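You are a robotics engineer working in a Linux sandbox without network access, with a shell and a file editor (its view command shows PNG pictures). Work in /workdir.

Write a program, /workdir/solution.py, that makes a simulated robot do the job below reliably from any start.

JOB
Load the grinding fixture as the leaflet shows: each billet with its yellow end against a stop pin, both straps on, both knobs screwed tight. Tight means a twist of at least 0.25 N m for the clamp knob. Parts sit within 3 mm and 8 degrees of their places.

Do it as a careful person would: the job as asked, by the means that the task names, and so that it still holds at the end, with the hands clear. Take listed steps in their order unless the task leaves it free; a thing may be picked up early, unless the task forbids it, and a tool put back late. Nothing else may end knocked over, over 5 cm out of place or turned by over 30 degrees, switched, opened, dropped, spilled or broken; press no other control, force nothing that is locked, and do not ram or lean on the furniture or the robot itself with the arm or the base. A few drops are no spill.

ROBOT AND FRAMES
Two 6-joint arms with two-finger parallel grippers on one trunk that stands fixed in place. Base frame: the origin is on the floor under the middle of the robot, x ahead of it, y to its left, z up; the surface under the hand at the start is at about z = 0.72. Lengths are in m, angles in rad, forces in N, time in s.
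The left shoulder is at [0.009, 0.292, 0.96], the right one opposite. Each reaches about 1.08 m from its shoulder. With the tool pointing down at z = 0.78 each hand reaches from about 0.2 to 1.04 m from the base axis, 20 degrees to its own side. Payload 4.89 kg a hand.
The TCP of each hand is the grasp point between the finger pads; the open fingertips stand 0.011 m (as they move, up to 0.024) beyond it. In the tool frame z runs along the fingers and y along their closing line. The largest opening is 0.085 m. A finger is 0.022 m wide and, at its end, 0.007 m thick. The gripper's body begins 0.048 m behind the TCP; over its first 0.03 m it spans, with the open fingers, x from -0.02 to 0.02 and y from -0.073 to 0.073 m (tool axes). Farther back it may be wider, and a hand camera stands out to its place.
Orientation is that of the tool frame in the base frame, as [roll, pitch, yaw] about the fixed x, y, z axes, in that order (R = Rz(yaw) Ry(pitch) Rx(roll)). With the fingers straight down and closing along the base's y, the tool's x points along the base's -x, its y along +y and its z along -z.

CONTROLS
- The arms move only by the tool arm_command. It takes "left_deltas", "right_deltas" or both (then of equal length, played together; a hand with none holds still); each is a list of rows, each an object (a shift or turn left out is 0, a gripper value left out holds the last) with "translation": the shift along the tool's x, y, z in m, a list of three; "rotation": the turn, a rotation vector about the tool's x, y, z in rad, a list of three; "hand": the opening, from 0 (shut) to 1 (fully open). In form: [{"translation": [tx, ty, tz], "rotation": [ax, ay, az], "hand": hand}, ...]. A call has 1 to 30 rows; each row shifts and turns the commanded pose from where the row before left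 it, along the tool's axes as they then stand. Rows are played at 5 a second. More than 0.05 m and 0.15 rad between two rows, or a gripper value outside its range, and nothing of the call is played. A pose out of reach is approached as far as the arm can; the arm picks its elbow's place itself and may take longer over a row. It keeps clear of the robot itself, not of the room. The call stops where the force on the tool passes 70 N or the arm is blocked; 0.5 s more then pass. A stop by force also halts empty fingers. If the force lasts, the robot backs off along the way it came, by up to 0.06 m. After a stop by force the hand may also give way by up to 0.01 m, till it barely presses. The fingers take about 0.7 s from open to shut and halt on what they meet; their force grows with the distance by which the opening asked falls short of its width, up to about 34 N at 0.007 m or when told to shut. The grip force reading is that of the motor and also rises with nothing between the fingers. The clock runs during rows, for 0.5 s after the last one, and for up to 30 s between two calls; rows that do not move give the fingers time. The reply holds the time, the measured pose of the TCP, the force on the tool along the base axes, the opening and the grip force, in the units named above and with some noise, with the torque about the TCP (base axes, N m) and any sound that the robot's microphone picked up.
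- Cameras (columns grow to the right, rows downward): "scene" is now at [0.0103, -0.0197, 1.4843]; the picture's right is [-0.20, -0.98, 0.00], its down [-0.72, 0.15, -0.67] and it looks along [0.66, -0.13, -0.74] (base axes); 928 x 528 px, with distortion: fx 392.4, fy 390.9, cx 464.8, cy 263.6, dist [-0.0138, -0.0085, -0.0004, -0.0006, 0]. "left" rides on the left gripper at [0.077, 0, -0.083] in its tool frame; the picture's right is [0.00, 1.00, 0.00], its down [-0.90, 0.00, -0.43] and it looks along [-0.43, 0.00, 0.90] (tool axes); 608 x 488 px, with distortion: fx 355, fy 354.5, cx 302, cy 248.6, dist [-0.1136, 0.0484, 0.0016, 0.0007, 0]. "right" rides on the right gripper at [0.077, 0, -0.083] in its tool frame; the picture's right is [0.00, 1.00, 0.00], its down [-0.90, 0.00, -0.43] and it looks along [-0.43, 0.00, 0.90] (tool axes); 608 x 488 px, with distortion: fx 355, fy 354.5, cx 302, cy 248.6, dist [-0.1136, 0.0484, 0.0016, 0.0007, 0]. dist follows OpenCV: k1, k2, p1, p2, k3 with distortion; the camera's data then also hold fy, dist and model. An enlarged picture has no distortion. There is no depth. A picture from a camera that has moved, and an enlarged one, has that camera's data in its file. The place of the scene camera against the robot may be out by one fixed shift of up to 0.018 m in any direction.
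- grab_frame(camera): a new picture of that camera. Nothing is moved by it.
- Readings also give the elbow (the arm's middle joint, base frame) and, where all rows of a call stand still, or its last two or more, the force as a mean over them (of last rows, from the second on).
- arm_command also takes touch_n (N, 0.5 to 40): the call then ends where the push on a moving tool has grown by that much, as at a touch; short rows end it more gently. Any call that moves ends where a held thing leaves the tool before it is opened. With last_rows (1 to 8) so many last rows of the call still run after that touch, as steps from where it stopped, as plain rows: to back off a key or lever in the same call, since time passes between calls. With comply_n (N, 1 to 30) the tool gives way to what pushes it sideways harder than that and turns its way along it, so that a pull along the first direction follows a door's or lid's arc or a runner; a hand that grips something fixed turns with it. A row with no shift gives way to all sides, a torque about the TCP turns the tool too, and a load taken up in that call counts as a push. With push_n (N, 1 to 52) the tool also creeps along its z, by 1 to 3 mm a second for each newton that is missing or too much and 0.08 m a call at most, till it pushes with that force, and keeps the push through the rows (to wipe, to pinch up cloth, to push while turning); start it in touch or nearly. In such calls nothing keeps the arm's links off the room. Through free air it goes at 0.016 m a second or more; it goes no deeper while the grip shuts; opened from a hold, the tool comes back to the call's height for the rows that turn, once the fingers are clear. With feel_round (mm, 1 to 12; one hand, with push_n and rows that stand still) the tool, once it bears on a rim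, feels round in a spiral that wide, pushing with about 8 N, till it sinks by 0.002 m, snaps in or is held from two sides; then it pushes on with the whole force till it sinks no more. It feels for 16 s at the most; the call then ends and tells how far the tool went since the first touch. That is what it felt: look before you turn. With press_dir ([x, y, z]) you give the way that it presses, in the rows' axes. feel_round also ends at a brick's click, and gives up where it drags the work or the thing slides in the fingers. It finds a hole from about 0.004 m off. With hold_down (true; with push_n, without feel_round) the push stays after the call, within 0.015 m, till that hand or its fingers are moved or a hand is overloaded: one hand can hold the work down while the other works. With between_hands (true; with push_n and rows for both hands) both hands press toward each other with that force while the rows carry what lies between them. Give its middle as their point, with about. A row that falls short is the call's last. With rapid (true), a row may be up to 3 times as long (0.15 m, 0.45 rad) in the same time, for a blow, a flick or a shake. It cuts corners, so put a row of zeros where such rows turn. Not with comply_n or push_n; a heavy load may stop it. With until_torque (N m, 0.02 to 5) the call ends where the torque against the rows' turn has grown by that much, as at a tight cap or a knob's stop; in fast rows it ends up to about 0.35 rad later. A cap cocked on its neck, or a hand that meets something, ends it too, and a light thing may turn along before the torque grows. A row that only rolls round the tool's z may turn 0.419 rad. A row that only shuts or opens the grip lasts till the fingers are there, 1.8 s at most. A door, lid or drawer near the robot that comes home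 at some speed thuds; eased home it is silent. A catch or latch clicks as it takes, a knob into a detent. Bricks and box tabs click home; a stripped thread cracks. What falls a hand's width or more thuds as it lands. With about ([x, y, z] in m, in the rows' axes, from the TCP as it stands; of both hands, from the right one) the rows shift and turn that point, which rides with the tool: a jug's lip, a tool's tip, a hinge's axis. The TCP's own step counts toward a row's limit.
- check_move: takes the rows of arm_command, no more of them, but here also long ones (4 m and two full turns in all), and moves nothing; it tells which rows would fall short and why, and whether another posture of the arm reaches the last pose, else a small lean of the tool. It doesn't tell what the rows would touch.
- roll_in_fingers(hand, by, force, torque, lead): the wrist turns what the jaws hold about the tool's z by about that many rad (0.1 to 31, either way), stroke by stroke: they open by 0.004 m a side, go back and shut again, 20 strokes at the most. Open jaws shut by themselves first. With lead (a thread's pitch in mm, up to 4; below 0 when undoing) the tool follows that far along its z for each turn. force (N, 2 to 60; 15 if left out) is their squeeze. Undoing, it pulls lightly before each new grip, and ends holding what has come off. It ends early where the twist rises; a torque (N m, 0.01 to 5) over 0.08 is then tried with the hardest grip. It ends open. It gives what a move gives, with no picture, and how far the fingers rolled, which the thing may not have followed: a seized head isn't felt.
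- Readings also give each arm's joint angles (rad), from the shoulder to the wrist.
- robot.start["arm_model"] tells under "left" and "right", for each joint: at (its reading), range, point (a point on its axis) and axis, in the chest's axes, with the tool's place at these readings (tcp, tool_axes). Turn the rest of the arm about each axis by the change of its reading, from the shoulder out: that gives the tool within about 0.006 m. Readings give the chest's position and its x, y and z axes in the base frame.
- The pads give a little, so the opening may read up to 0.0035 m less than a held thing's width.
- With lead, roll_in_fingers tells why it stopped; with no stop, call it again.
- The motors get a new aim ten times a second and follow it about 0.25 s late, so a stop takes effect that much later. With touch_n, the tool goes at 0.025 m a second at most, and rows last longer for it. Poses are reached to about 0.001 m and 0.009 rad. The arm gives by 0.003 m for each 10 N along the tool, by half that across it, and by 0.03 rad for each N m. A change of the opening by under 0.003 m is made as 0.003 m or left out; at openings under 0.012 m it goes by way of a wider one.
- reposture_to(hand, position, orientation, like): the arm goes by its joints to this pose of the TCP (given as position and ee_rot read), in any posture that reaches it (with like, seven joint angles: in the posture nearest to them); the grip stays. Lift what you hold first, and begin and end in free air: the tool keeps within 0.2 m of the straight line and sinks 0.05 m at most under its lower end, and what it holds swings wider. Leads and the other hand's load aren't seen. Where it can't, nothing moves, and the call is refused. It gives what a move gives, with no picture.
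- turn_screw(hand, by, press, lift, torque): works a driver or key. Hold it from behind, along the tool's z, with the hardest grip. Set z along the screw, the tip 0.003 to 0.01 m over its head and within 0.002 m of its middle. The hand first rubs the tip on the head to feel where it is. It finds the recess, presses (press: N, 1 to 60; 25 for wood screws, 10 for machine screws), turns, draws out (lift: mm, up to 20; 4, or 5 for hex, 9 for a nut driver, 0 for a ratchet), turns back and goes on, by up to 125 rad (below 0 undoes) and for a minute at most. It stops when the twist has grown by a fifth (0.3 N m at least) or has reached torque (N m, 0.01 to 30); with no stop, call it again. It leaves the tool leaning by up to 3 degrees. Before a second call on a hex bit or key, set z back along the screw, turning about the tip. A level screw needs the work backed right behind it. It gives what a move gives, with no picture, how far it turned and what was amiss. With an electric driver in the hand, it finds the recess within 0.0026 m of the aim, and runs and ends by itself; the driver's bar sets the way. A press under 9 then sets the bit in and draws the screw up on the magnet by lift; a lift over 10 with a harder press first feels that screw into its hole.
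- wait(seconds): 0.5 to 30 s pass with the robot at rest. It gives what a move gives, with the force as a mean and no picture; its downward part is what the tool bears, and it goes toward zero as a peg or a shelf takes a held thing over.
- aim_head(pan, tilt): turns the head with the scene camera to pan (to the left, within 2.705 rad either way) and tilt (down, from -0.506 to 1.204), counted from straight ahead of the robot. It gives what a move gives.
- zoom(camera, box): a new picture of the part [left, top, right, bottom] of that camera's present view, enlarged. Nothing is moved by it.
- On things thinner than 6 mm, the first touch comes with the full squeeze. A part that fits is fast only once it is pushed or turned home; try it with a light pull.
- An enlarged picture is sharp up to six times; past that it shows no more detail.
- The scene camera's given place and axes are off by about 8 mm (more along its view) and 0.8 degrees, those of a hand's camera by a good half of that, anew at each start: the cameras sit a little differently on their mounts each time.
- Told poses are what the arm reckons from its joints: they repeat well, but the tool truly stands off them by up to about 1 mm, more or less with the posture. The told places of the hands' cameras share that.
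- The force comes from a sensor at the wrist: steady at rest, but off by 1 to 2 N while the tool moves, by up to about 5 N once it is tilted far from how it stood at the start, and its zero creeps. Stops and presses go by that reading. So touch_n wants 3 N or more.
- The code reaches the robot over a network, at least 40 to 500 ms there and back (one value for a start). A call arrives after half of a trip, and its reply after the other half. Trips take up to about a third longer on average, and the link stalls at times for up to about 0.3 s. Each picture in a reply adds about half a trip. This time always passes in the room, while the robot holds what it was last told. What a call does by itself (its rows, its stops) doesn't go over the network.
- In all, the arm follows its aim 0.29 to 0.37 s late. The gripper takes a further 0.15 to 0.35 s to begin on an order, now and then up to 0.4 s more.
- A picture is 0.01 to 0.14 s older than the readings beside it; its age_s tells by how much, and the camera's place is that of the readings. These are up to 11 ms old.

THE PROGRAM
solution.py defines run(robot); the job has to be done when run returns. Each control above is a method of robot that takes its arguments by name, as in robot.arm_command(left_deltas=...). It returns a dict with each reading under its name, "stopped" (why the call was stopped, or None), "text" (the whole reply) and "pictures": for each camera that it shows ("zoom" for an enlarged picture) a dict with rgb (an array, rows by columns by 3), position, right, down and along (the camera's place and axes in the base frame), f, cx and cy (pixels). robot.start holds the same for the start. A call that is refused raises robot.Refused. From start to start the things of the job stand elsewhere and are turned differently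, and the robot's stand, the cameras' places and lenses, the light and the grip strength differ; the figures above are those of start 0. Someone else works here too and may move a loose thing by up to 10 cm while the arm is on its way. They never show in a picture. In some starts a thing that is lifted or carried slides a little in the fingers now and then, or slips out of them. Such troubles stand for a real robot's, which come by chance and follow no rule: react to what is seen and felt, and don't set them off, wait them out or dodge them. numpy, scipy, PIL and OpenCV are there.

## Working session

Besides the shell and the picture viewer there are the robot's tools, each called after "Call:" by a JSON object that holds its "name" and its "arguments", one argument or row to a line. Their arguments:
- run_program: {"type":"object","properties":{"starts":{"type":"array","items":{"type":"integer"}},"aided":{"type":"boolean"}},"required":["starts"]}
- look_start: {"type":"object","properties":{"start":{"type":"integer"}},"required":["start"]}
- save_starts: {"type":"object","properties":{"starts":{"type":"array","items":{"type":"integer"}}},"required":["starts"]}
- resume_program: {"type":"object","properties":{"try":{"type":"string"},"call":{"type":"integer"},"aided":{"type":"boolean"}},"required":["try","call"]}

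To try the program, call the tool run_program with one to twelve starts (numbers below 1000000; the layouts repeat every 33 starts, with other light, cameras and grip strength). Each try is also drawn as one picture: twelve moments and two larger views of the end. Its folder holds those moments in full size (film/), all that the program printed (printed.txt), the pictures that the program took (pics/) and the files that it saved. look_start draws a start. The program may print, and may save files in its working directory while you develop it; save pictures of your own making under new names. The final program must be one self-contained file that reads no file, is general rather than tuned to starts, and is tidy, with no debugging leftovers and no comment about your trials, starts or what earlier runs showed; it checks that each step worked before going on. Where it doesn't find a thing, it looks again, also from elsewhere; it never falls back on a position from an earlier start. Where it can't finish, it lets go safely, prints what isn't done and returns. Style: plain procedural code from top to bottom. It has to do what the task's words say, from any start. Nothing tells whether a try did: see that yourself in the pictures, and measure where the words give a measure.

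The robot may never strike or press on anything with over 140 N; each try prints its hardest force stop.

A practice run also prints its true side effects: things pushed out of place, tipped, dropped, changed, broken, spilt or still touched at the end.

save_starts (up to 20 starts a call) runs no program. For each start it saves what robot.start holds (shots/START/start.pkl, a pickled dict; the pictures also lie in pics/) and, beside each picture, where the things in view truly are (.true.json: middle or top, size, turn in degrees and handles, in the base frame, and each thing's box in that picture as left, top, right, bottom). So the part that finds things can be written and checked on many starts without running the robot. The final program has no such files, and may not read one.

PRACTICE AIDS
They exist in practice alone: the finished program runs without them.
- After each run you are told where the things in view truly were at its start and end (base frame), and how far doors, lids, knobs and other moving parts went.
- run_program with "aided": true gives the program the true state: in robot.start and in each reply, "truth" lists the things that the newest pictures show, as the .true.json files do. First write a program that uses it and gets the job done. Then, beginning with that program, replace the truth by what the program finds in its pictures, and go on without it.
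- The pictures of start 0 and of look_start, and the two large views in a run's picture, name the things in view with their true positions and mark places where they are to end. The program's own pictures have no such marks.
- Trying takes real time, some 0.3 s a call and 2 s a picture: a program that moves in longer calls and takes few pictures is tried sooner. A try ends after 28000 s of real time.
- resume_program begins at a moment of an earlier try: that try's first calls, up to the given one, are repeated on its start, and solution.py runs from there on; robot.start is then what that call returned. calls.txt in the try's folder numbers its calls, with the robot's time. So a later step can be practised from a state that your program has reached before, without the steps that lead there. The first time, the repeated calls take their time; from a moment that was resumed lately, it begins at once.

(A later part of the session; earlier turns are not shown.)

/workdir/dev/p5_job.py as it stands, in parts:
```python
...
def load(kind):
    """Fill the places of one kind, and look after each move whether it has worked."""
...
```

Call:
{"name": "run_program", "arguments": {
  "starts": [20,21,22,23,24,25,26,27,28,29,30,31]
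}}

```text
start 20: the program ran to its end; ended at 1015 s after 281 calls; force stops 0; side effects: none; picture: runs/025_start20/film.png
truly, at the start (base frame, m): stop pin middle [0.699, -0.252, 0.745], turned -135.0 degrees; short billet middle [0.919, 0.276, 0.736], turned 170.0 degrees; stop pin middle [0.668, -0.284, 0.745], turned -135.0 degrees; short billet middle [0.771, 0.129, 0.736], turned -142.0 degrees; stop pin middle [0.637, -0.315, 0.745], turned -135.0 degrees; short billet middle [1.058, 0.145, 0.736], turned 82.0 degrees; stop pin middle [0.606, -0.346, 0.745], turned -135.0 degrees; short billet middle [0.994, -0.008, 0.736], turned -91.0 degrees; clamp strap middle [0.536, -0.206, 0.73], turned -124.0 degrees; clamp strap middle [0.573, -0.241, 0.73], turned -133.0 degrees; clamp knob middle [0.599, -0.114, 0.733], turned -112.0 degrees; clamp knob middle [0.443, -0.137, 0.733], turned -159.0 degrees; leaflet middle [0.86, -0.317, 0.853], turned -131.0 degrees
truly, at the end (base frame, m): stop pin middle [0.728, -0.146, 0.747], turned -84.0 degrees; short billet middle [0.699, -0.117, 0.756], turned -135.0 degrees; stop pin middle [0.821, -0.053, 0.747], turned -88.0 degrees; short billet middle [0.744, -0.072, 0.756], turned -135.0 degrees; short billet middle [0.793, -0.023, 0.756], turned -135.0 degrees; short billet middle [0.838, 0.022, 0.756], turned -134.0 degrees; clamp strap middle [0.819, -0.004, 0.777], turned -135.0 degrees; clamp strap middle [0.725, -0.098, 0.777], turned -135.0 degrees; clamp knob middle [0.819, -0.004, 0.8], turned -139.0 degrees; clamp knob middle [0.725, -0.098, 0.8], turned 160.0 degrees
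Trying again: the right hand didn't get where it should (stopped in row 12 (right hand): the held thing left the tool; the commanded pose is now the measured one)
Trying again: the billet isn't in the fingers
The fixture is loaded and both knobs are tight.

start 21: the program ran to its end; ended at 1001 s after 294 calls; force stops 0; side effects: none; picture: runs/025_start21/film.png
truly, at the start (base frame, m): stop pin middle [0.664, -0.217, 0.745], turned -135.0 degrees; short billet middle [0.835, 0.334, 0.736], turned -154.0 degrees; stop pin middle [0.633, -0.248, 0.745], turned -135.0 degrees; short billet middle [0.755, 0.122, 0.736], turned -133.0 degrees; stop pin middle [0.602, -0.279, 0.745], turned -135.0 degrees; short billet middle [0.895, 0.266, 0.736], turned -31.0 degrees; stop pin middle [0.571, -0.31, 0.745], turned -135.0 degrees; short billet middle [0.923, -0.031, 0.736], turned -123.0 degrees; clamp strap middle [0.572, -0.078, 0.73], turned -138.0 degrees; clamp strap middle [0.488, -0.17, 0.73], turned -119.0 degrees; clamp knob middle [0.487, -0.006, 0.733], turned 165.0 degrees; clamp knob middle [0.432, -0.122, 0.733], turned -159.0 degrees; leaflet middle [0.951, -0.256, 0.853], turned -129.0 degrees
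truly, at the end (base frame, m): stop pin middle [0.693, -0.11, 0.747], turned -85.0 degrees; short billet middle [0.802, 0.057, 0.756], turned -135.0 degrees; stop pin middle [0.738, -0.065, 0.747], turned 128.0 degrees; short billet middle [0.709, -0.036, 0.756], turned -135.0 degrees; short billet middle [0.664, -0.082, 0.756], turned -135.0 degrees; stop pin middle [0.786, -0.017, 0.747], turned -84.0 degrees; short billet middle [0.757, 0.012, 0.756], turned -135.0 degrees; clamp strap middle [0.69, -0.062, 0.777], turned -135.0 degrees; clamp strap middle [0.783, 0.032, 0.777], turned -135.0 degrees; clamp knob middle [0.783, 0.031, 0.8], turned 140.0 degrees; clamp knob middle [0.69, -0.062, 0.8], turned 170.0 degrees
Trying again: the right hand didn't get where it should (stopped in row 20 (right hand): the held thing left the tool; the commanded pose is now the measured one)
Trying again: the fingers met something on the way to a stop pin
Trying again: the right hand didn't get where it should (stopped in row 6 (right hand): the held thing left the tool; the commanded pose is now the measured one)
The fixture is loaded and both knobs are tight.

start 22: the program ran to its end; ended at 956 s after 261 calls; force stops 0; side effects: none; picture: runs/025_start22/film.png
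truly, at the start (base frame, m): stop pin middle [0.699, -0.252, 0.745], turned -135.0 degrees; short billet middle [0.946, 0.214, 0.736], turned -118.0 degrees; stop pin middle [0.668, -0.284, 0.745], turned -135.0 degrees; short billet middle [0.791, 0.233, 0.736], turned -86.0 degrees; stop pin middle [0.637, -0.315, 0.745], turned -135.0 degrees; short billet middle [0.844, 0.15, 0.736], turned 60.0 degrees; stop pin middle [0.606, -0.346, 0.745], turned -135.0 degrees; short billet middle [1.017, 0.033, 0.736], turned -77.0 degrees; clamp strap middle [0.557, -0.172, 0.73], turned -129.0 degrees; clamp strap middle [0.595, -0.232, 0.73], turned -131.0 degrees; clamp knob middle [0.617, -0.021, 0.733], turned 95.0 degrees; clamp knob middle [0.432, -0.141, 0.733], turned -100.0 degrees
truly, at the end (base frame, m): stop pin middle [0.728, -0.146, 0.747], turned -89.0 degrees; short billet middle [0.838, 0.022, 0.756], turned -135.0 degrees; stop pin middle [0.822, -0.052, 0.747], turned -88.0 degrees; short billet middle [0.793, -0.023, 0.756], turned -135.0 degrees; short billet middle [0.699, -0.117, 0.756], turned -134.0 degrees; short billet middle [0.745, -0.071, 0.756], turned -135.0 degrees; clamp strap middle [0.818, -0.004, 0.777], turned -136.0 degrees; clamp strap middle [0.727, -0.098, 0.777], turned -135.0 degrees; clamp knob middle [0.819, -0.004, 0.8], turned 69.0 degrees; clamp knob middle [0.725, -0.098, 0.8], turned -142.0 degrees
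The fixture is loaded and both knobs are tight.

start 23: the program ran to its end; ended at 1037 s after 265 calls; force stops 0; side effects: none; picture: runs/025_start23/film.png
truly, at the start (base frame, m): stop pin middle [0.699, -0.111, 0.745], turned -135.0 degrees; short billet middle [0.931, 0.381, 0.736], turned -62.0 degrees; stop pin middle [0.662, -0.11, 0.741], turned 70.0 degrees; short billet middle [0.809, 0.25, 0.736], turned -168.0 degrees; stop pin middle [0.637, -0.173, 0.745], turned -135.0 degrees; short billet middle [1.044, 0.289, 0.736], turned 48.0 degrees; stop pin middle [0.606, -0.204, 0.745], turned -135.0 degrees; short billet middle [0.962, 0.257, 0.736], turned -102.0 degrees; clamp strap middle [0.573, -0.015, 0.73], turned -118.0 degrees; clamp strap middle [0.59, -0.108, 0.73], turned -116.0 degrees; clamp knob middle [0.525, 0.043, 0.733], turned -60.0 degrees; clamp knob middle [0.415, -0.097, 0.733], turned 69.0 degrees; leaflet middle [0.939, -0.11, 0.853], turned -139.0 degrees
truly, at the end (base frame, m): stop pin middle [0.774, 0.042, 0.747], turned -108.0 degrees; short billet middle [0.699, 0.025, 0.756], turned -135.0 degrees; stop pin middle [0.728, -0.004, 0.747], turned 97.0 degrees; short billet middle [0.745, 0.07, 0.756], turned -135.0 degrees; stop pin middle [0.822, 0.09, 0.747], turned 167.0 degrees; short billet middle [0.838, 0.163, 0.756], turned -135.0 degrees; short billet middle [0.792, 0.118, 0.756], turned -134.0 degrees; clamp strap middle [0.725, 0.043, 0.777], turned -135.0 degrees; clamp strap middle [0.82, 0.137, 0.777], turned 45.0 degrees; clamp knob middle [0.725, 0.044, 0.8], turned -95.0 degrees; clamp knob middle [0.819, 0.138, 0.8], turned 50.0 degrees
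The fixture is loaded and both knobs are tight.

start 24: the program ran to its end; ended at 1049 s after 280 calls; force stops 0; side effects: none; picture: runs/025_start24/film.png
truly, at the start (base frame, m): stop pin middle [0.735, -0.146, 0.745], turned -135.0 degrees; short billet middle [0.975, 0.372, 0.736], turned -162.0 degrees; stop pin middle [0.704, -0.177, 0.745], turned -135.0 degrees; short billet middle [0.804, 0.295, 0.736], turned -112.0 degrees; stop pin middle [0.672, -0.209, 0.745], turned -135.0 degrees; short billet middle [0.941, 0.283, 0.736], turned 12.0 degrees; stop pin middle [0.641, -0.24, 0.745], turned -135.0 degrees; short billet middle [1.038, 0.128, 0.736], turned -102.0 degrees; clamp strap middle [0.651, 0.029, 0.73], turned -167.0 degrees; clamp strap middle [0.577, -0.117, 0.73], turned -135.0 degrees; clamp knob middle [0.561, 0.047, 0.733], turned -131.0 degrees; clamp knob middle [0.521, -0.028, 0.733], turned 133.0 degrees
truly, at the end (base frame, m): stop pin middle [0.809, 0.006, 0.747], turned -109.0 degrees; short billet middle [0.874, 0.128, 0.756], turned -135.0 degrees; stop pin middle [0.857, 0.054, 0.747], turned -58.0 degrees; short billet middle [0.735, -0.01, 0.756], turned -135.0 degrees; stop pin middle [0.902, 0.099, 0.747], turned -58.0 degrees; short billet middle [0.829, 0.083, 0.756], turned -135.0 degrees; stop pin middle [0.763, -0.04, 0.747], turned -86.0 degrees; short billet middle [0.78, 0.035, 0.756], turned -135.0 degrees; clamp strap middle [0.761, 0.009, 0.777], turned -135.0 degrees; clamp strap middle [0.854, 0.102, 0.777], turned -135.0 degrees; clamp knob middle [0.854, 0.102, 0.8], turned -155.0 degrees; clamp knob middle [0.761, 0.008, 0.8], turned 97.0 degrees
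Trying again: the left hand didn't get where it should (stopped in row 30 (left hand): the held thing left the tool; the commanded pose is now the measured one)
Trying again: the left hand didn't get where it should (stopped in row 9 (left hand): the held thing left the tool; the commanded pose is now the measured one)
The fixture is loaded and both knobs are tight.

start 25: the program ran to its end; ended at 991 s after 292 calls; force stops 0; side effects: none; picture: runs/025_start25/film.png
truly, at the start (base frame, m): stop pin middle [0.699, -0.252, 0.745], turned -135.0 degrees; short billet middle [0.909, 0.258, 0.736], turned -105.0 degrees; stop pin middle [0.668, -0.283, 0.745], turned -135.0 degrees; short billet middle [0.861, 0.127, 0.736], turned -36.0 degrees; stop pin middle [0.637, -0.314, 0.745], turned -135.0 degrees; short billet middle [1.035, 0.18, 0.736], turned -129.0 degrees; stop pin middle [0.606, -0.346, 0.745], turned -135.0 degrees; short billet middle [0.983, 0.0, 0.736], turned -128.0 degrees; clamp strap middle [0.544, -0.205, 0.73], turned -140.0 degrees; clamp strap middle [0.539, -0.131, 0.73], turned -133.0 degrees; clamp knob middle [0.642, -0.034, 0.733], turned -158.0 degrees; clamp knob middle [0.444, -0.166, 0.733], turned -22.0 degrees
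truly, at the end (base frame, m): stop pin middle [0.774, -0.1, 0.747], turned -86.0 degrees; short billet middle [0.793, -0.023, 0.756], turned -135.0 degrees; stop pin middle [0.822, -0.052, 0.747], turned -85.0 degrees; short billet middle [0.699, -0.117, 0.756], turned -135.0 degrees; stop pin middle [0.729, -0.145, 0.747], turned -88.0 degrees; short billet middle [0.838, 0.022, 0.756], turned -135.0 degrees; short billet middle [0.745, -0.071, 0.756], turned -135.0 degrees; clamp strap middle [0.726, -0.097, 0.777], turned -135.0 degrees; clamp strap middle [0.82, -0.004, 0.777], turned -136.0 degrees; clamp knob middle [0.726, -0.097, 0.8], turned 160.0 degrees; clamp knob middle [0.819, -0.004, 0.8], turned -20.0 degrees
Trying again: a billet is no longer where it was
The fixture is loaded and both knobs are tight.

start 26: the program ran to its end; ended at 1067 s after 301 calls; force stops 0; side effects: none; picture: runs/025_start26/film.png
truly, at the start (base frame, m): stop pin middle [0.873, -0.084, 0.745], turned -90.0 degrees; short billet middle [0.616, 0.426, 0.736], turned -68.0 degrees; stop pin middle [0.873, -0.128, 0.745], turned -90.0 degrees; short billet middle [0.654, 0.209, 0.736], turned -84.0 degrees; stop pin middle [0.873, -0.172, 0.745], turned -90.0 degrees; short billet middle [0.811, 0.398, 0.736], turned 84.0 degrees; stop pin middle [0.873, -0.216, 0.745], turned -90.0 degrees; short billet middle [0.91, 0.267, 0.736], turned -95.0 degrees; clamp strap middle [0.714, -0.181, 0.73], turned -104.0 degrees; clamp strap middle [0.732, -0.044, 0.73], turned -66.0 degrees; clamp knob middle [0.641, 0.025, 0.733], turned -167.0 degrees; clamp knob middle [0.581, -0.18, 0.733], turned -85.0 degrees
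truly, at the end (base frame, m): stop pin middle [0.818, 0.012, 0.747], turned -13.0 degrees; short billet middle [0.777, 0.208, 0.756], turned -90.0 degrees; stop pin middle [0.818, 0.076, 0.747], turned -13.0 degrees; short billet middle [0.777, 0.012, 0.756], turned -90.0 degrees; stop pin middle [0.818, 0.208, 0.747], turned 157.0 degrees; short billet middle [0.777, 0.144, 0.756], turned -90.0 degrees; stop pin middle [0.818, 0.144, 0.747], turned -13.0 degrees; short billet middle [0.777, 0.076, 0.756], turned -90.0 degrees; clamp strap middle [0.783, 0.044, 0.777], turned -90.0 degrees; clamp strap middle [0.783, 0.175, 0.777], turned -90.0 degrees; clamp knob middle [0.782, 0.176, 0.8], turned 146.0 degrees; clamp knob middle [0.782, 0.044, 0.8], turned -98.0 degrees; finger nut middle [0.658, 0.655, 0.727], turned -90.0 degrees
Trying again: the right hand didn't get where it should (stopped in row 7 (right hand): the held thing left the tool; the commanded pose is now the measured one)
The fixture is loaded and both knobs are tight.

start 27: the program ran to its end; ended at 1021 s after 288 calls; force stops 0; side effects: none; picture: runs/025_start27/film.png
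truly, at the start (base frame, m): stop pin middle [0.735, -0.146, 0.745], turned -135.0 degrees; short billet middle [0.977, 0.338, 0.736], turned 96.0 degrees; stop pin middle [0.704, -0.177, 0.745], turned -135.0 degrees; short billet middle [0.869, 0.321, 0.736], turned 21.0 degrees; stop pin middle [0.672, -0.209, 0.745], turned -135.0 degrees; short billet middle [1.078, 0.232, 0.736], turned 63.0 degrees; stop pin middle [0.641, -0.24, 0.745], turned -135.0 degrees; short billet middle [0.964, 0.241, 0.736], turned -130.0 degrees; clamp strap middle [0.561, -0.089, 0.73], turned -131.0 degrees; clamp strap middle [0.659, -0.125, 0.73], turned -124.0 degrees; clamp knob middle [0.681, 0.066, 0.733], turned 60.0 degrees; clamp knob middle [0.566, 0.004, 0.733], turned -144.0 degrees; leaflet middle [1.034, -0.085, 0.853], turned -136.0 degrees
truly, at the end (base frame, m): stop pin middle [0.809, 0.006, 0.747], turned -109.0 degrees; short billet middle [0.873, 0.128, 0.756], turned -135.0 degrees; stop pin middle [0.857, 0.053, 0.747], turned -58.0 degrees; short billet middle [0.735, -0.011, 0.756], turned -135.0 degrees; stop pin middle [0.902, 0.099, 0.747], turned -58.0 degrees; short billet middle [0.828, 0.083, 0.756], turned -135.0 degrees; stop pin middle [0.764, -0.039, 0.747], turned -84.0 degrees; short billet middle [0.78, 0.035, 0.756], turned -135.0 degrees; clamp strap middle [0.76, 0.009, 0.777], turned -135.0 degrees; clamp strap middle [0.854, 0.101, 0.777], turned -135.0 degrees; clamp knob middle [0.854, 0.102, 0.8], turned 23.0 degrees; clamp knob middle [0.761, 0.008, 0.8], turned -172.0 degrees
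Trying again: the stop pin has slid in the fingers
The fixture is loaded and both knobs are tight.

start 28: the program ran to its end; ended at 1088 s after 304 calls; force stops 0; side effects: none; picture: runs/025_start28/film.png
truly, at the start (base frame, m): stop pin middle [0.699, -0.111, 0.745], turned -135.0 degrees; short billet middle [0.919, 0.44, 0.736], turned -50.0 degrees; stop pin middle [0.668, -0.142, 0.745], turned -135.0 degrees; short billet middle [0.872, 0.283, 0.736], turned -101.0 degrees; stop pin middle [0.637, -0.173, 0.745], turned -135.0 degrees; short billet middle [1.014, 0.14, 0.736], turned 53.0 degrees; stop pin middle [0.588, -0.255, 0.741], turned -59.0 degrees; short billet middle [0.938, 0.064, 0.736], turned -134.0 degrees; clamp strap middle [0.581, -0.015, 0.73], turned 59.0 degrees; clamp strap middle [0.574, -0.118, 0.73], turned -121.0 degrees; clamp knob middle [0.667, 0.206, 0.733], turned 85.0 degrees; clamp knob middle [0.512, -0.074, 0.733], turned 65.0 degrees
truly, at the end (base frame, m): stop pin middle [0.773, 0.041, 0.747], turned -109.0 degrees; short billet middle [0.699, 0.025, 0.756], turned -135.0 degrees; stop pin middle [0.728, -0.004, 0.747], turned -6.0 degrees; short billet middle [0.793, 0.119, 0.756], turned -135.0 degrees; stop pin middle [0.821, 0.089, 0.747], turned -58.0 degrees; short billet middle [0.745, 0.07, 0.756], turned -135.0 degrees; stop pin middle [0.867, 0.135, 0.747], turned 30.0 degrees; short billet middle [0.838, 0.164, 0.756], turned -135.0 degrees; clamp strap middle [0.725, 0.044, 0.777], turned 45.0 degrees; clamp strap middle [0.819, 0.138, 0.777], turned 45.0 degrees; clamp knob middle [0.819, 0.138, 0.8], turned 43.0 degrees; clamp knob middle [0.725, 0.044,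 0.8], turned 54.0 degrees
Trying again: the fingers met something on the way to a stop pin
The fixture is loaded and both knobs are tight.

start 29: the program ran to its end; ended at 981 s after 261 calls; force stops 0; side effects: none; picture: runs/025_start29/film.png
truly, at the start (base frame, m): stop pin middle [0.873, -0.084, 0.745], turned -90.0 degrees; short billet middle [0.654, 0.418, 0.736], turned -84.0 degrees; stop pin middle [0.873, -0.128, 0.745], turned -90.0 degrees; short billet middle [0.684, 0.342, 0.736], turned -133.0 degrees; stop pin middle [0.873, -0.172, 0.745], turned -90.0 degrees; short billet middle [0.763, 0.433, 0.736], turned 105.0 degrees; stop pin middle [0.873, -0.216, 0.745], turned -90.0 degrees; short billet middle [0.789, 0.34, 0.736], turned -119.0 degrees; clamp strap middle [0.674, -0.084, 0.73], turned -86.0 degrees; clamp strap middle [0.762, -0.065, 0.73], turned 172.0 degrees; clamp knob middle [0.629, 0.007, 0.733], turned 106.0 degrees; clamp knob middle [0.692, -0.266, 0.733], turned -6.0 degrees
truly, at the end (base frame, m): stop pin middle [0.818, 0.012, 0.747], turned -13.0 degrees; short billet middle [0.777, 0.208, 0.756], turned -90.0 degrees; stop pin middle [0.818, 0.076, 0.747], turned -39.0 degrees; short billet middle [0.777, 0.075, 0.756], turned -90.0 degrees; stop pin middle [0.818, 0.208, 0.747], turned -39.0 degrees; short billet middle [0.777, 0.012, 0.756], turned -90.0 degrees; stop pin middle [0.818, 0.144, 0.747], turned -13.0 degrees; short billet middle [0.777, 0.144, 0.756], turned -90.0 degrees; clamp strap middle [0.783, 0.044, 0.777], turned -90.0 degrees; clamp strap middle [0.781, 0.175, 0.777], turned 90.0 degrees; clamp knob middle [0.782, 0.044, 0.8], turned 81.0 degrees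; clamp knob middle [0.782, 0.176, 0.8], turned -21.0 degrees; finger nut middle [0.658, 0.655, 0.727], turned -90.0 degrees
The fixture is loaded and both knobs are tight.

start 30: the program ran to its end; ended at 1008 s after 285 calls; force stops 0; side effects: none; picture: runs/025_start30/film.png
truly, at the start (base frame, m): stop pin middle [0.699, -0.111, 0.745], turned -135.0 degrees; short billet middle [0.985, 0.36, 0.736], turned -39.0 degrees; stop pin middle [0.668, -0.142, 0.745], turned -135.0 degrees; short billet middle [0.792, 0.309, 0.736], turned -151.0 degrees; stop pin middle [0.637, -0.173, 0.745], turned -135.0 degrees; short billet middle [1.021, 0.27, 0.736], turned 43.0 degrees; stop pin middle [0.545, -0.263, 0.741], turned 112.0 degrees; short billet middle [0.998, 0.15, 0.736], turned -165.0 degrees; clamp strap middle [0.546, 0.023, 0.73], turned -134.0 degrees; clamp strap middle [0.544, -0.067, 0.73], turned -135.0 degrees; clamp knob middle [0.69, 0.127, 0.733], turned -168.0 degrees; clamp knob middle [0.449, -0.035, 0.733], turned 55.0 degrees; leaflet middle [0.883, -0.19, 0.853], turned -137.0 degrees
truly, at the end (base frame, m): stop pin middle [0.774, 0.041, 0.747], turned -109.0 degrees; short billet middle [0.745, 0.07, 0.756], turned -135.0 degrees; stop pin middle [0.729, -0.004, 0.747], turned -109.0 degrees; short billet middle [0.7, 0.025, 0.756], turned -135.0 degrees; stop pin middle [0.821, 0.089, 0.747], turned -58.0 degrees; short billet middle [0.792, 0.118, 0.756], turned -135.0 degrees; short billet middle [0.838, 0.164, 0.756], turned -135.0 degrees; clamp strap middle [0.725, 0.045, 0.777], turned -135.0 degrees; clamp strap middle [0.82, 0.138, 0.777], turned -135.0 degrees; clamp knob middle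 [0.725, 0.044, 0.8], turned 163.0 degrees; clamp knob middle [0.819, 0.137, 0.8], turned 38.0 degrees
Trying again: the strap isn't in the fingers
The fixture is loaded and both knobs are tight.

start 31: the program ran to its end; ended at 1029 s after 259 calls; force stops 0; side effects: none; picture: runs/025_start31/film.png
truly, at the start (base frame, m): stop pin middle [0.664, -0.076, 0.745], turned -135.0 degrees; short billet middle [0.906, 0.424, 0.736], turned -21.0 degrees; stop pin middle [0.633, -0.107, 0.745], turned -135.0 degrees; short billet middle [0.817, 0.314, 0.736], turned -138.0 degrees; stop pin middle [0.602, -0.138, 0.745], turned -135.0 degrees; short billet middle [0.965, 0.186, 0.736], turned 67.0 degrees; stop pin middle [0.571, -0.169, 0.745], turned -135.0 degrees; short billet middle [0.931, 0.305, 0.736], turned 149.0 degrees; clamp strap middle [0.467, 0.001, 0.73], turned -166.0 degrees; clamp strap middle [0.584, -0.031, 0.73], turned -140.0 degrees; clamp knob middle [0.643, 0.177, 0.733], turned 179.0 degrees; clamp knob middle [0.356, -0.033, 0.733], turned -67.0 degrees
truly, at the end (base frame, m): stop pin middle [0.832, 0.17, 0.747], turned -109.0 degrees; short billet middle [0.709, 0.105, 0.756], turned -135.0 degrees; stop pin middle [0.693, 0.031, 0.747], turned -109.0 degrees; short billet middle [0.664, 0.06, 0.756], turned -135.0 degrees; stop pin middle [0.739, 0.077, 0.747], turned -108.0 degrees; short billet middle [0.803, 0.198, 0.756], turned -135.0 degrees; stop pin middle [0.786, 0.124, 0.747], turned -118.0 degrees; short billet middle [0.757, 0.153, 0.756], turned -135.0 degrees; clamp strap middle [0.783, 0.173, 0.777], turned -135.0 degrees; clamp strap middle [0.691, 0.08, 0.777], turned -135.0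 degrees; clamp knob middle [0.783, 0.173, 0.8], turned 139.0 degrees; clamp knob middle [0.69, 0.079, 0.8], turned -123.0 degrees
The fixture is loaded and both knobs are tight.
```

```bash
cd /workdir && cmp solution.py dev/sol_clean_v1.txt && echo same; ls runs/025_start20 runs/025_start20/film; ls runs/025_start20/pics | tail -8; for d in runs/025_*; do echo "== $d"; cat $d/printed.txt; done; tail -12 runs/025_start20/calls.txt | cut -c1-250
```

```text
same
runs/025_start20:
calls.txt
film
film.png
pics
printed.txt
solution.py

runs/025_start20/film:
00_0s.png
01_30s.png
02_59s.png
03_96s.png
04_135s.png
05_193s.png
06_274s.png
07_344s.png
08_443s.png
09_550s.png
10_760s.png
11_1015s.png
305_zoom.json
305_zoom.png
310_zoom.json
310_zoom.png
324_zoom.json
324_zoom.png
325_zoom.json
325_zoom.png
== runs/025_start20
Trying again: the right hand didn't get where it should (stopped in row 12 (right hand): the held thing left the tool; the commanded pose is now the measured one)
Trying again: the billet isn't in the fingers
The fixture is loaded and both knobs are tight.
== runs/025_start21
Trying again: the right hand didn't get where it should (stopped in row 20 (right hand): the held thing left the tool; the commanded pose is now the measured one)
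Trying again: the fingers met something on the way to a stop pin
Trying again: the right hand didn't get where it should (stopped in row 6 (right hand): the held thing left the tool; the commanded pose is now the measured one)
The fixture is loaded and both knobs are tight.
== runs/025_start22
The fixture is loaded and both knobs are tight.
== runs/025_start23
The fixture is loaded and both knobs are tight.
== runs/025_start24
Trying again: the left hand didn't get where it should (stopped in row 30 (left hand): the held thing left the tool; the commanded pose is now the measured one)
Trying again: the left hand didn't get where it should (stopped in row 9 (left hand): the held thing left the tool; the commanded pose is now the measured one)
The fixture is loaded and both knobs are tight.
== runs/025_start25
Trying again: a billet is no longer where it was
The fixture is loaded and both knobs are tight.
== runs/025_start26
Trying again: the right hand didn't get where it should (stopped in row 7 (right hand): the held thing left the tool; the commanded pose is now the measured one)
The fixture is loaded and both knobs are tight.
== runs/025_start27
Trying again: the stop pin has slid in the fingers
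The fixture is loaded and both knobs are tight.
== runs/025_start28
Trying again: the fingers met something on the way to a stop pin
The fixture is loaded and both knobs are tight.
== runs/025_start29
The fixture is loaded and both knobs are tight.
== runs/025_start30
Trying again: the strap isn't in the fingers
The fixture is loaded and both knobs are tight.
== runs/025_start31
The fixture is loaded and both knobs are tight.
270 827.7 s arm_command
271 829.1 s arm_command
272 833.0 s arm_command
273 835.7 s arm_command
274 902.9 s roll_in_fingers
275 968.4 s roll_in_fingers
276 1006.3 s roll_in_fingers
277 1007.7 s arm_command
278 1009.4 s arm_command
279 1014.0 s arm_command
280 1014.3 s zoom
281 1015.0 s zoom
```

View /workdir/runs/025_start20/film.png

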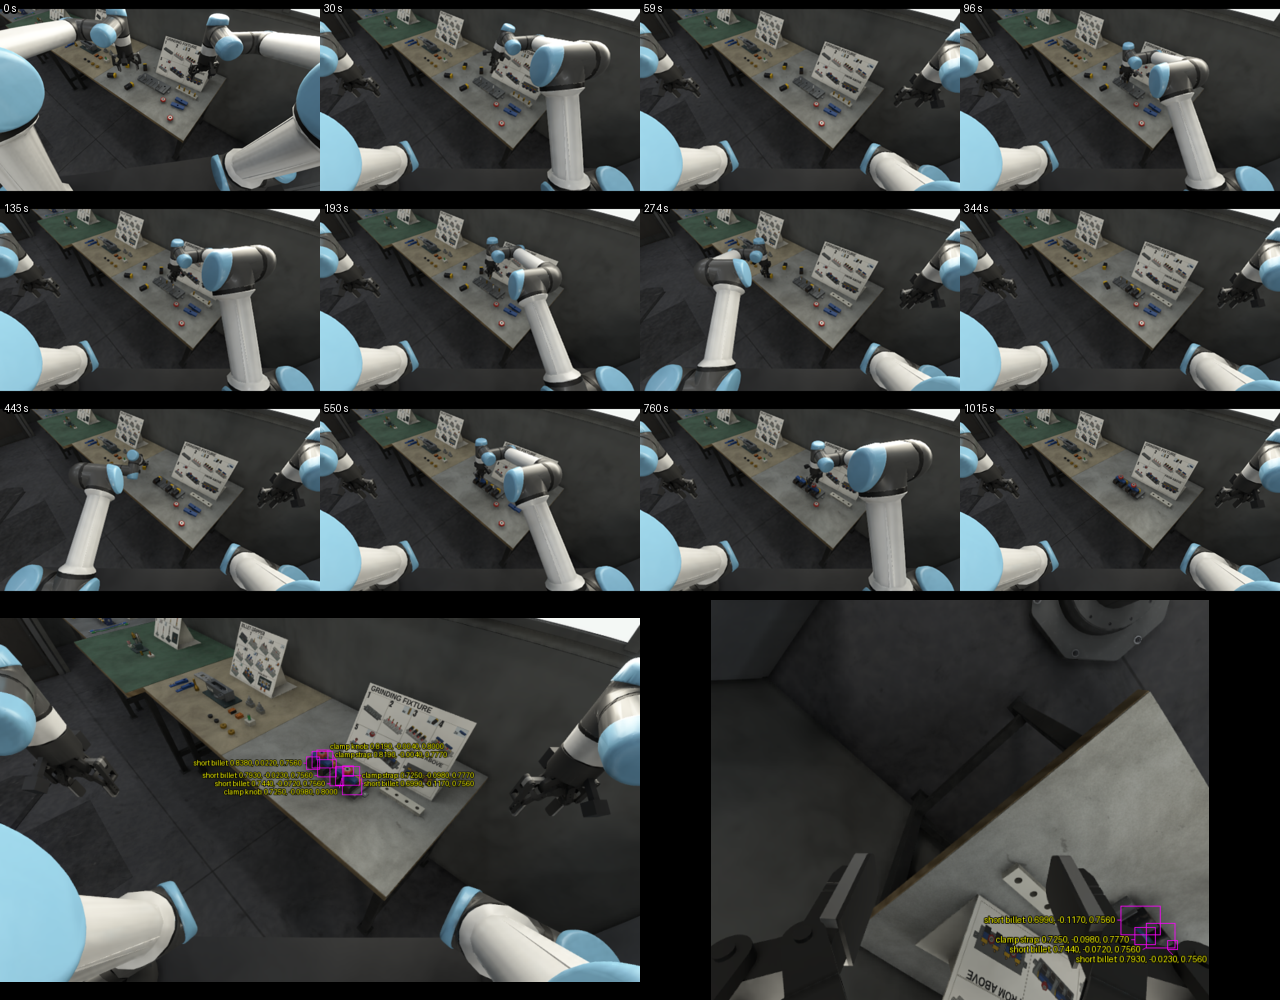

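```bash
cd /workdir && cat > dev/t_final.py <<'EOF'
import sys,glob,cv2,numpy as np,json
runs=sys.argv[2:]
tiles=[]
for d in runs:
    f=sorted(glob.glob(d+'/pics/*_zoom.png'),key=lambda p:int(p.split('/')[-1].split('_')[0]))
    im=cv2.imread(f[-2]); im=np.clip((im/255.)**0.7*255*1.15,0,255).astype('u1')
    s=min(520/im.shape[1],420/im.shape[0]); im=cv2.resize(im,None,fx=s,fy=s,interpolation=cv2.INTER_AREA)
    t=np.zeros((420,520,3),'u1'); t[:im.shape[0],:im.shape[1]]=im
    cv2.putText(t,d.split('_')[-1],(5,22),0,0.7,(0,255,255),2); tiles.append(t)
while len(tiles)%3: tiles.append(np.zeros_like(tiles[0]))
cv2.imwrite(sys.argv[1],np.vstack([np.hstack(tiles[i:i+3]) for i in range(0,len(tiles),3)]))
EOF
python dev/t_final.py dev/fin_a.png runs/025_start2[0-5]; python dev/t_final.py dev/fin_b.png runs/025_start2[6-9] runs/025_start3[01]; for d in runs/025_*; do echo $d $(grep -c roll_in $d/calls.txt); done
```

```text
runs/025_start20 6
runs/025_start21 6
runs/025_start22 6
runs/025_start23 6
runs/025_start24 6
runs/025_start25 6
runs/025_start26 6
runs/025_start27 6
runs/025_start28 6
runs/025_start29 6
runs/025_start30 6
runs/025_start31 6
```

View /workdir/dev/fin_a.png

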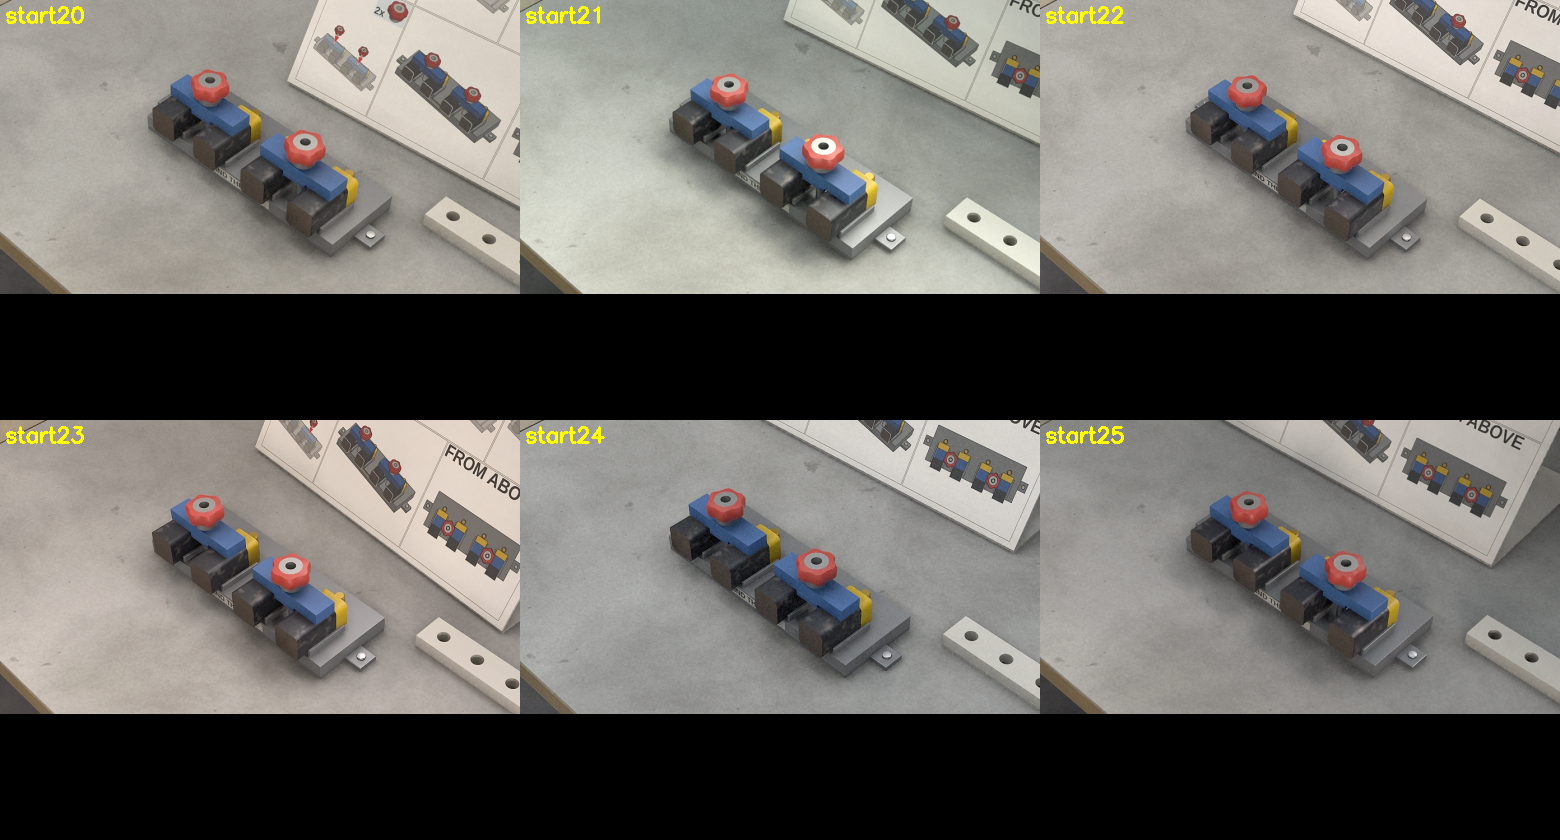

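View /workdir/dev/fin_b.png

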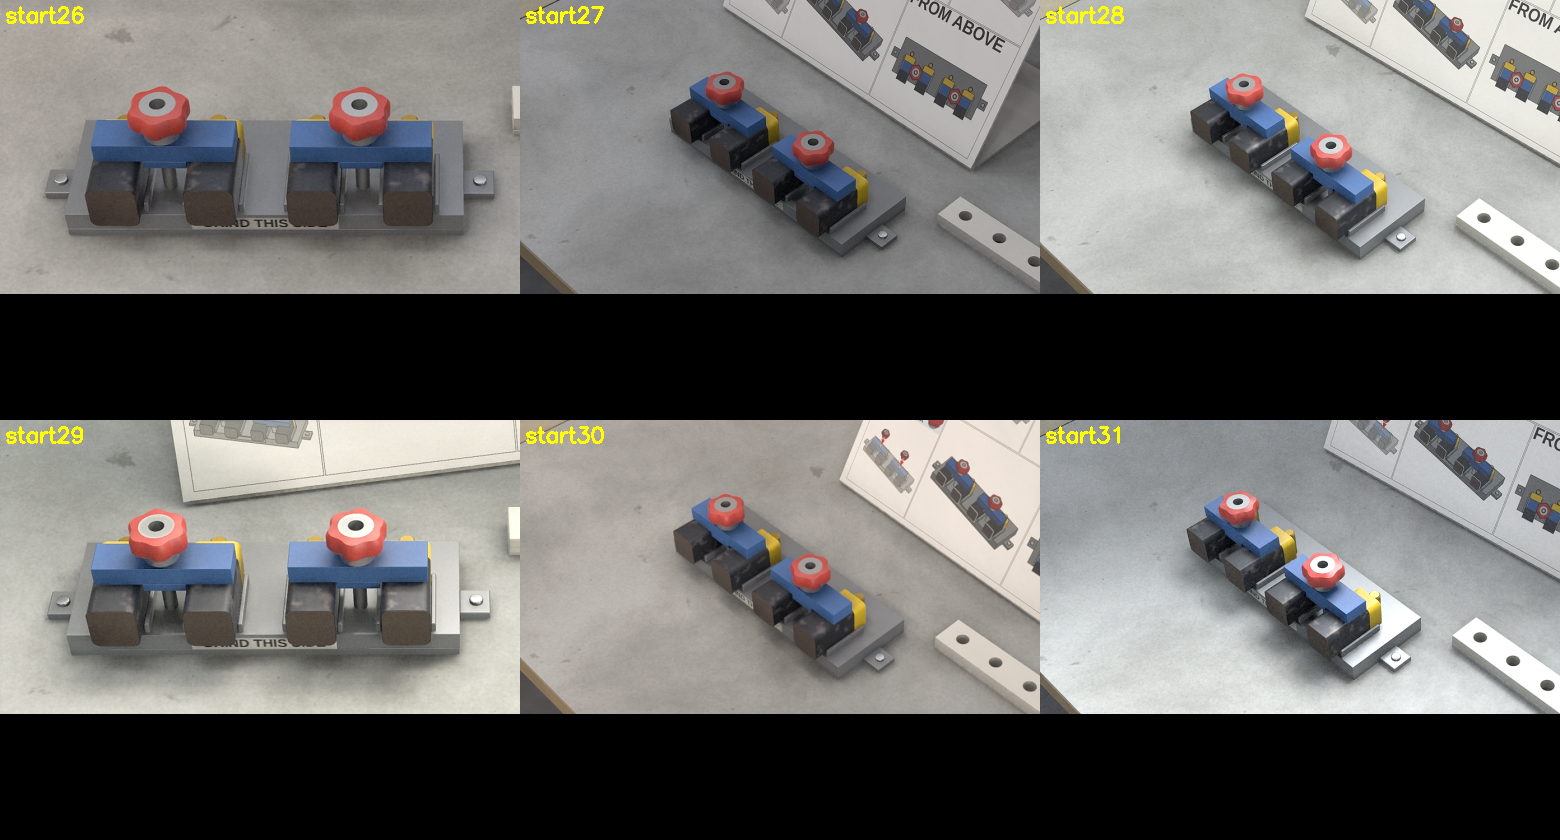

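```bash
cd /workdir && cat runs/025_start20/pics/324_zoom.json | head -c 700; echo; cat > dev/t_final2.py <<'EOF'
import sys,glob,cv2,numpy as np,json
tiles=[]
for d in sys.argv[2:]:
    f=sorted(glob.glob(d+'/pics/*_zoom.png'),key=lambda p:int(p.split('/')[-1].split('_')[0]))
    ref=json.load(open(f[-2][:-3]+'json'))
    same=[p for p in f if all(np.allclose(json.load(open(p[:-3]+'json'))[k],ref[k],atol=2) for k in ('f','cx','cy'))]
    def blue(p):
        im=cv2.imread(p).astype(float); im/=np.median(im.reshape(-1,3),0); h,w=im.shape[:2]
        c=im[int(.25*h):int(.5*h),int(.3*w):int(.7*w)]
        return ((c[...,0]-c[...,2])/(c[...,0]+.15)>0.35).mean()
    b=[blue(p) for p in same]
    k=max(i for i,x in enumerate(b) if x<0.02)
    im=cv2.imread(same[k]); h,w=im.shape[:2]; im=im[int(.15*h):int(.92*h),int(.22*w):int(.8*w)]
    im=np.clip((im/255.)**0.7*255*1.15,0,255).astype('u1'); im=cv2.resize(im,(520,390),interpolation=cv2.INTER_AREA)
    cv2.putText(im,d.split('_')[-1]+' '+same[k].split('/')[-1],(5,22),0,0.7,(0,255,255),2); tiles.append(im)
cv2.imwrite(sys.argv[1],np.vstack([np.hstack(tiles[i:i+3]) for i in range(0,len(tiles),3)]))
EOF
python dev/t_final2.py dev/fin_c.png runs/025_start2[01235] runs/025_start30; grep -h "roll" runs/024_start43/trace.txt | cut -c1-330
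```

```text
{"position": [0.0109, 0.0, 1.4824], "right": [0.0004, -1.0, 0.0], "down": [-0.752, -0.0003, -0.6592], "along": [0.6592, 0.0003, -0.752], "f": 1793.9, "cx": 366.5, "cy": 458.2, "age_s": 0.041}
  472.3   #218 roll l 0 {'by': 25} [0.0653, -0.0015, 0.1091] F [0.7, 0.1, 1.0] w 0.0598  ['fingers rolled: 16.406', 'strokes: 6']
  536.4   #219 roll l 0 {'by': 25} [0.0649, -0.0015, 0.1065] F [1.6, 1.4, 0.2] w 0.0598  ['fingers rolled: 15.708', 'strokes: 6']
  601.1   #220 roll l 0 {'by': 25} [0.0651, -0.0015, 0.1061] F [1.0, 1.5, 0.0] w 0.0598 the twist at the wrist rose to the torque asked for ['fingers rolled: 4.014', 'strokes: 4']
  671.4   #238 roll l 0 {'by': 25} [-0.0668, -0.0016, 0.1091] F [0.9, 1.2, 0.7] w 0.0612  ['fingers rolled: 16.232', 'strokes: 6']
  735.1   #239 roll l 0 {'by': 25} [-0.0664, -0.0016, 0.1061] F [1.5, 1.2, 0.7] w 0.0612  ['fingers rolled: 15.708', 'strokes: 6']
  799.4   #240 roll l 0 {'by': 25} [-0.0668, -0.0015, 0.1056] F [1.3, 1.2, 0.9] w 0.0612 the twist at the wrist rose to the torque asked for ['fingers rolled: 4.032', 'strokes: 4']
```

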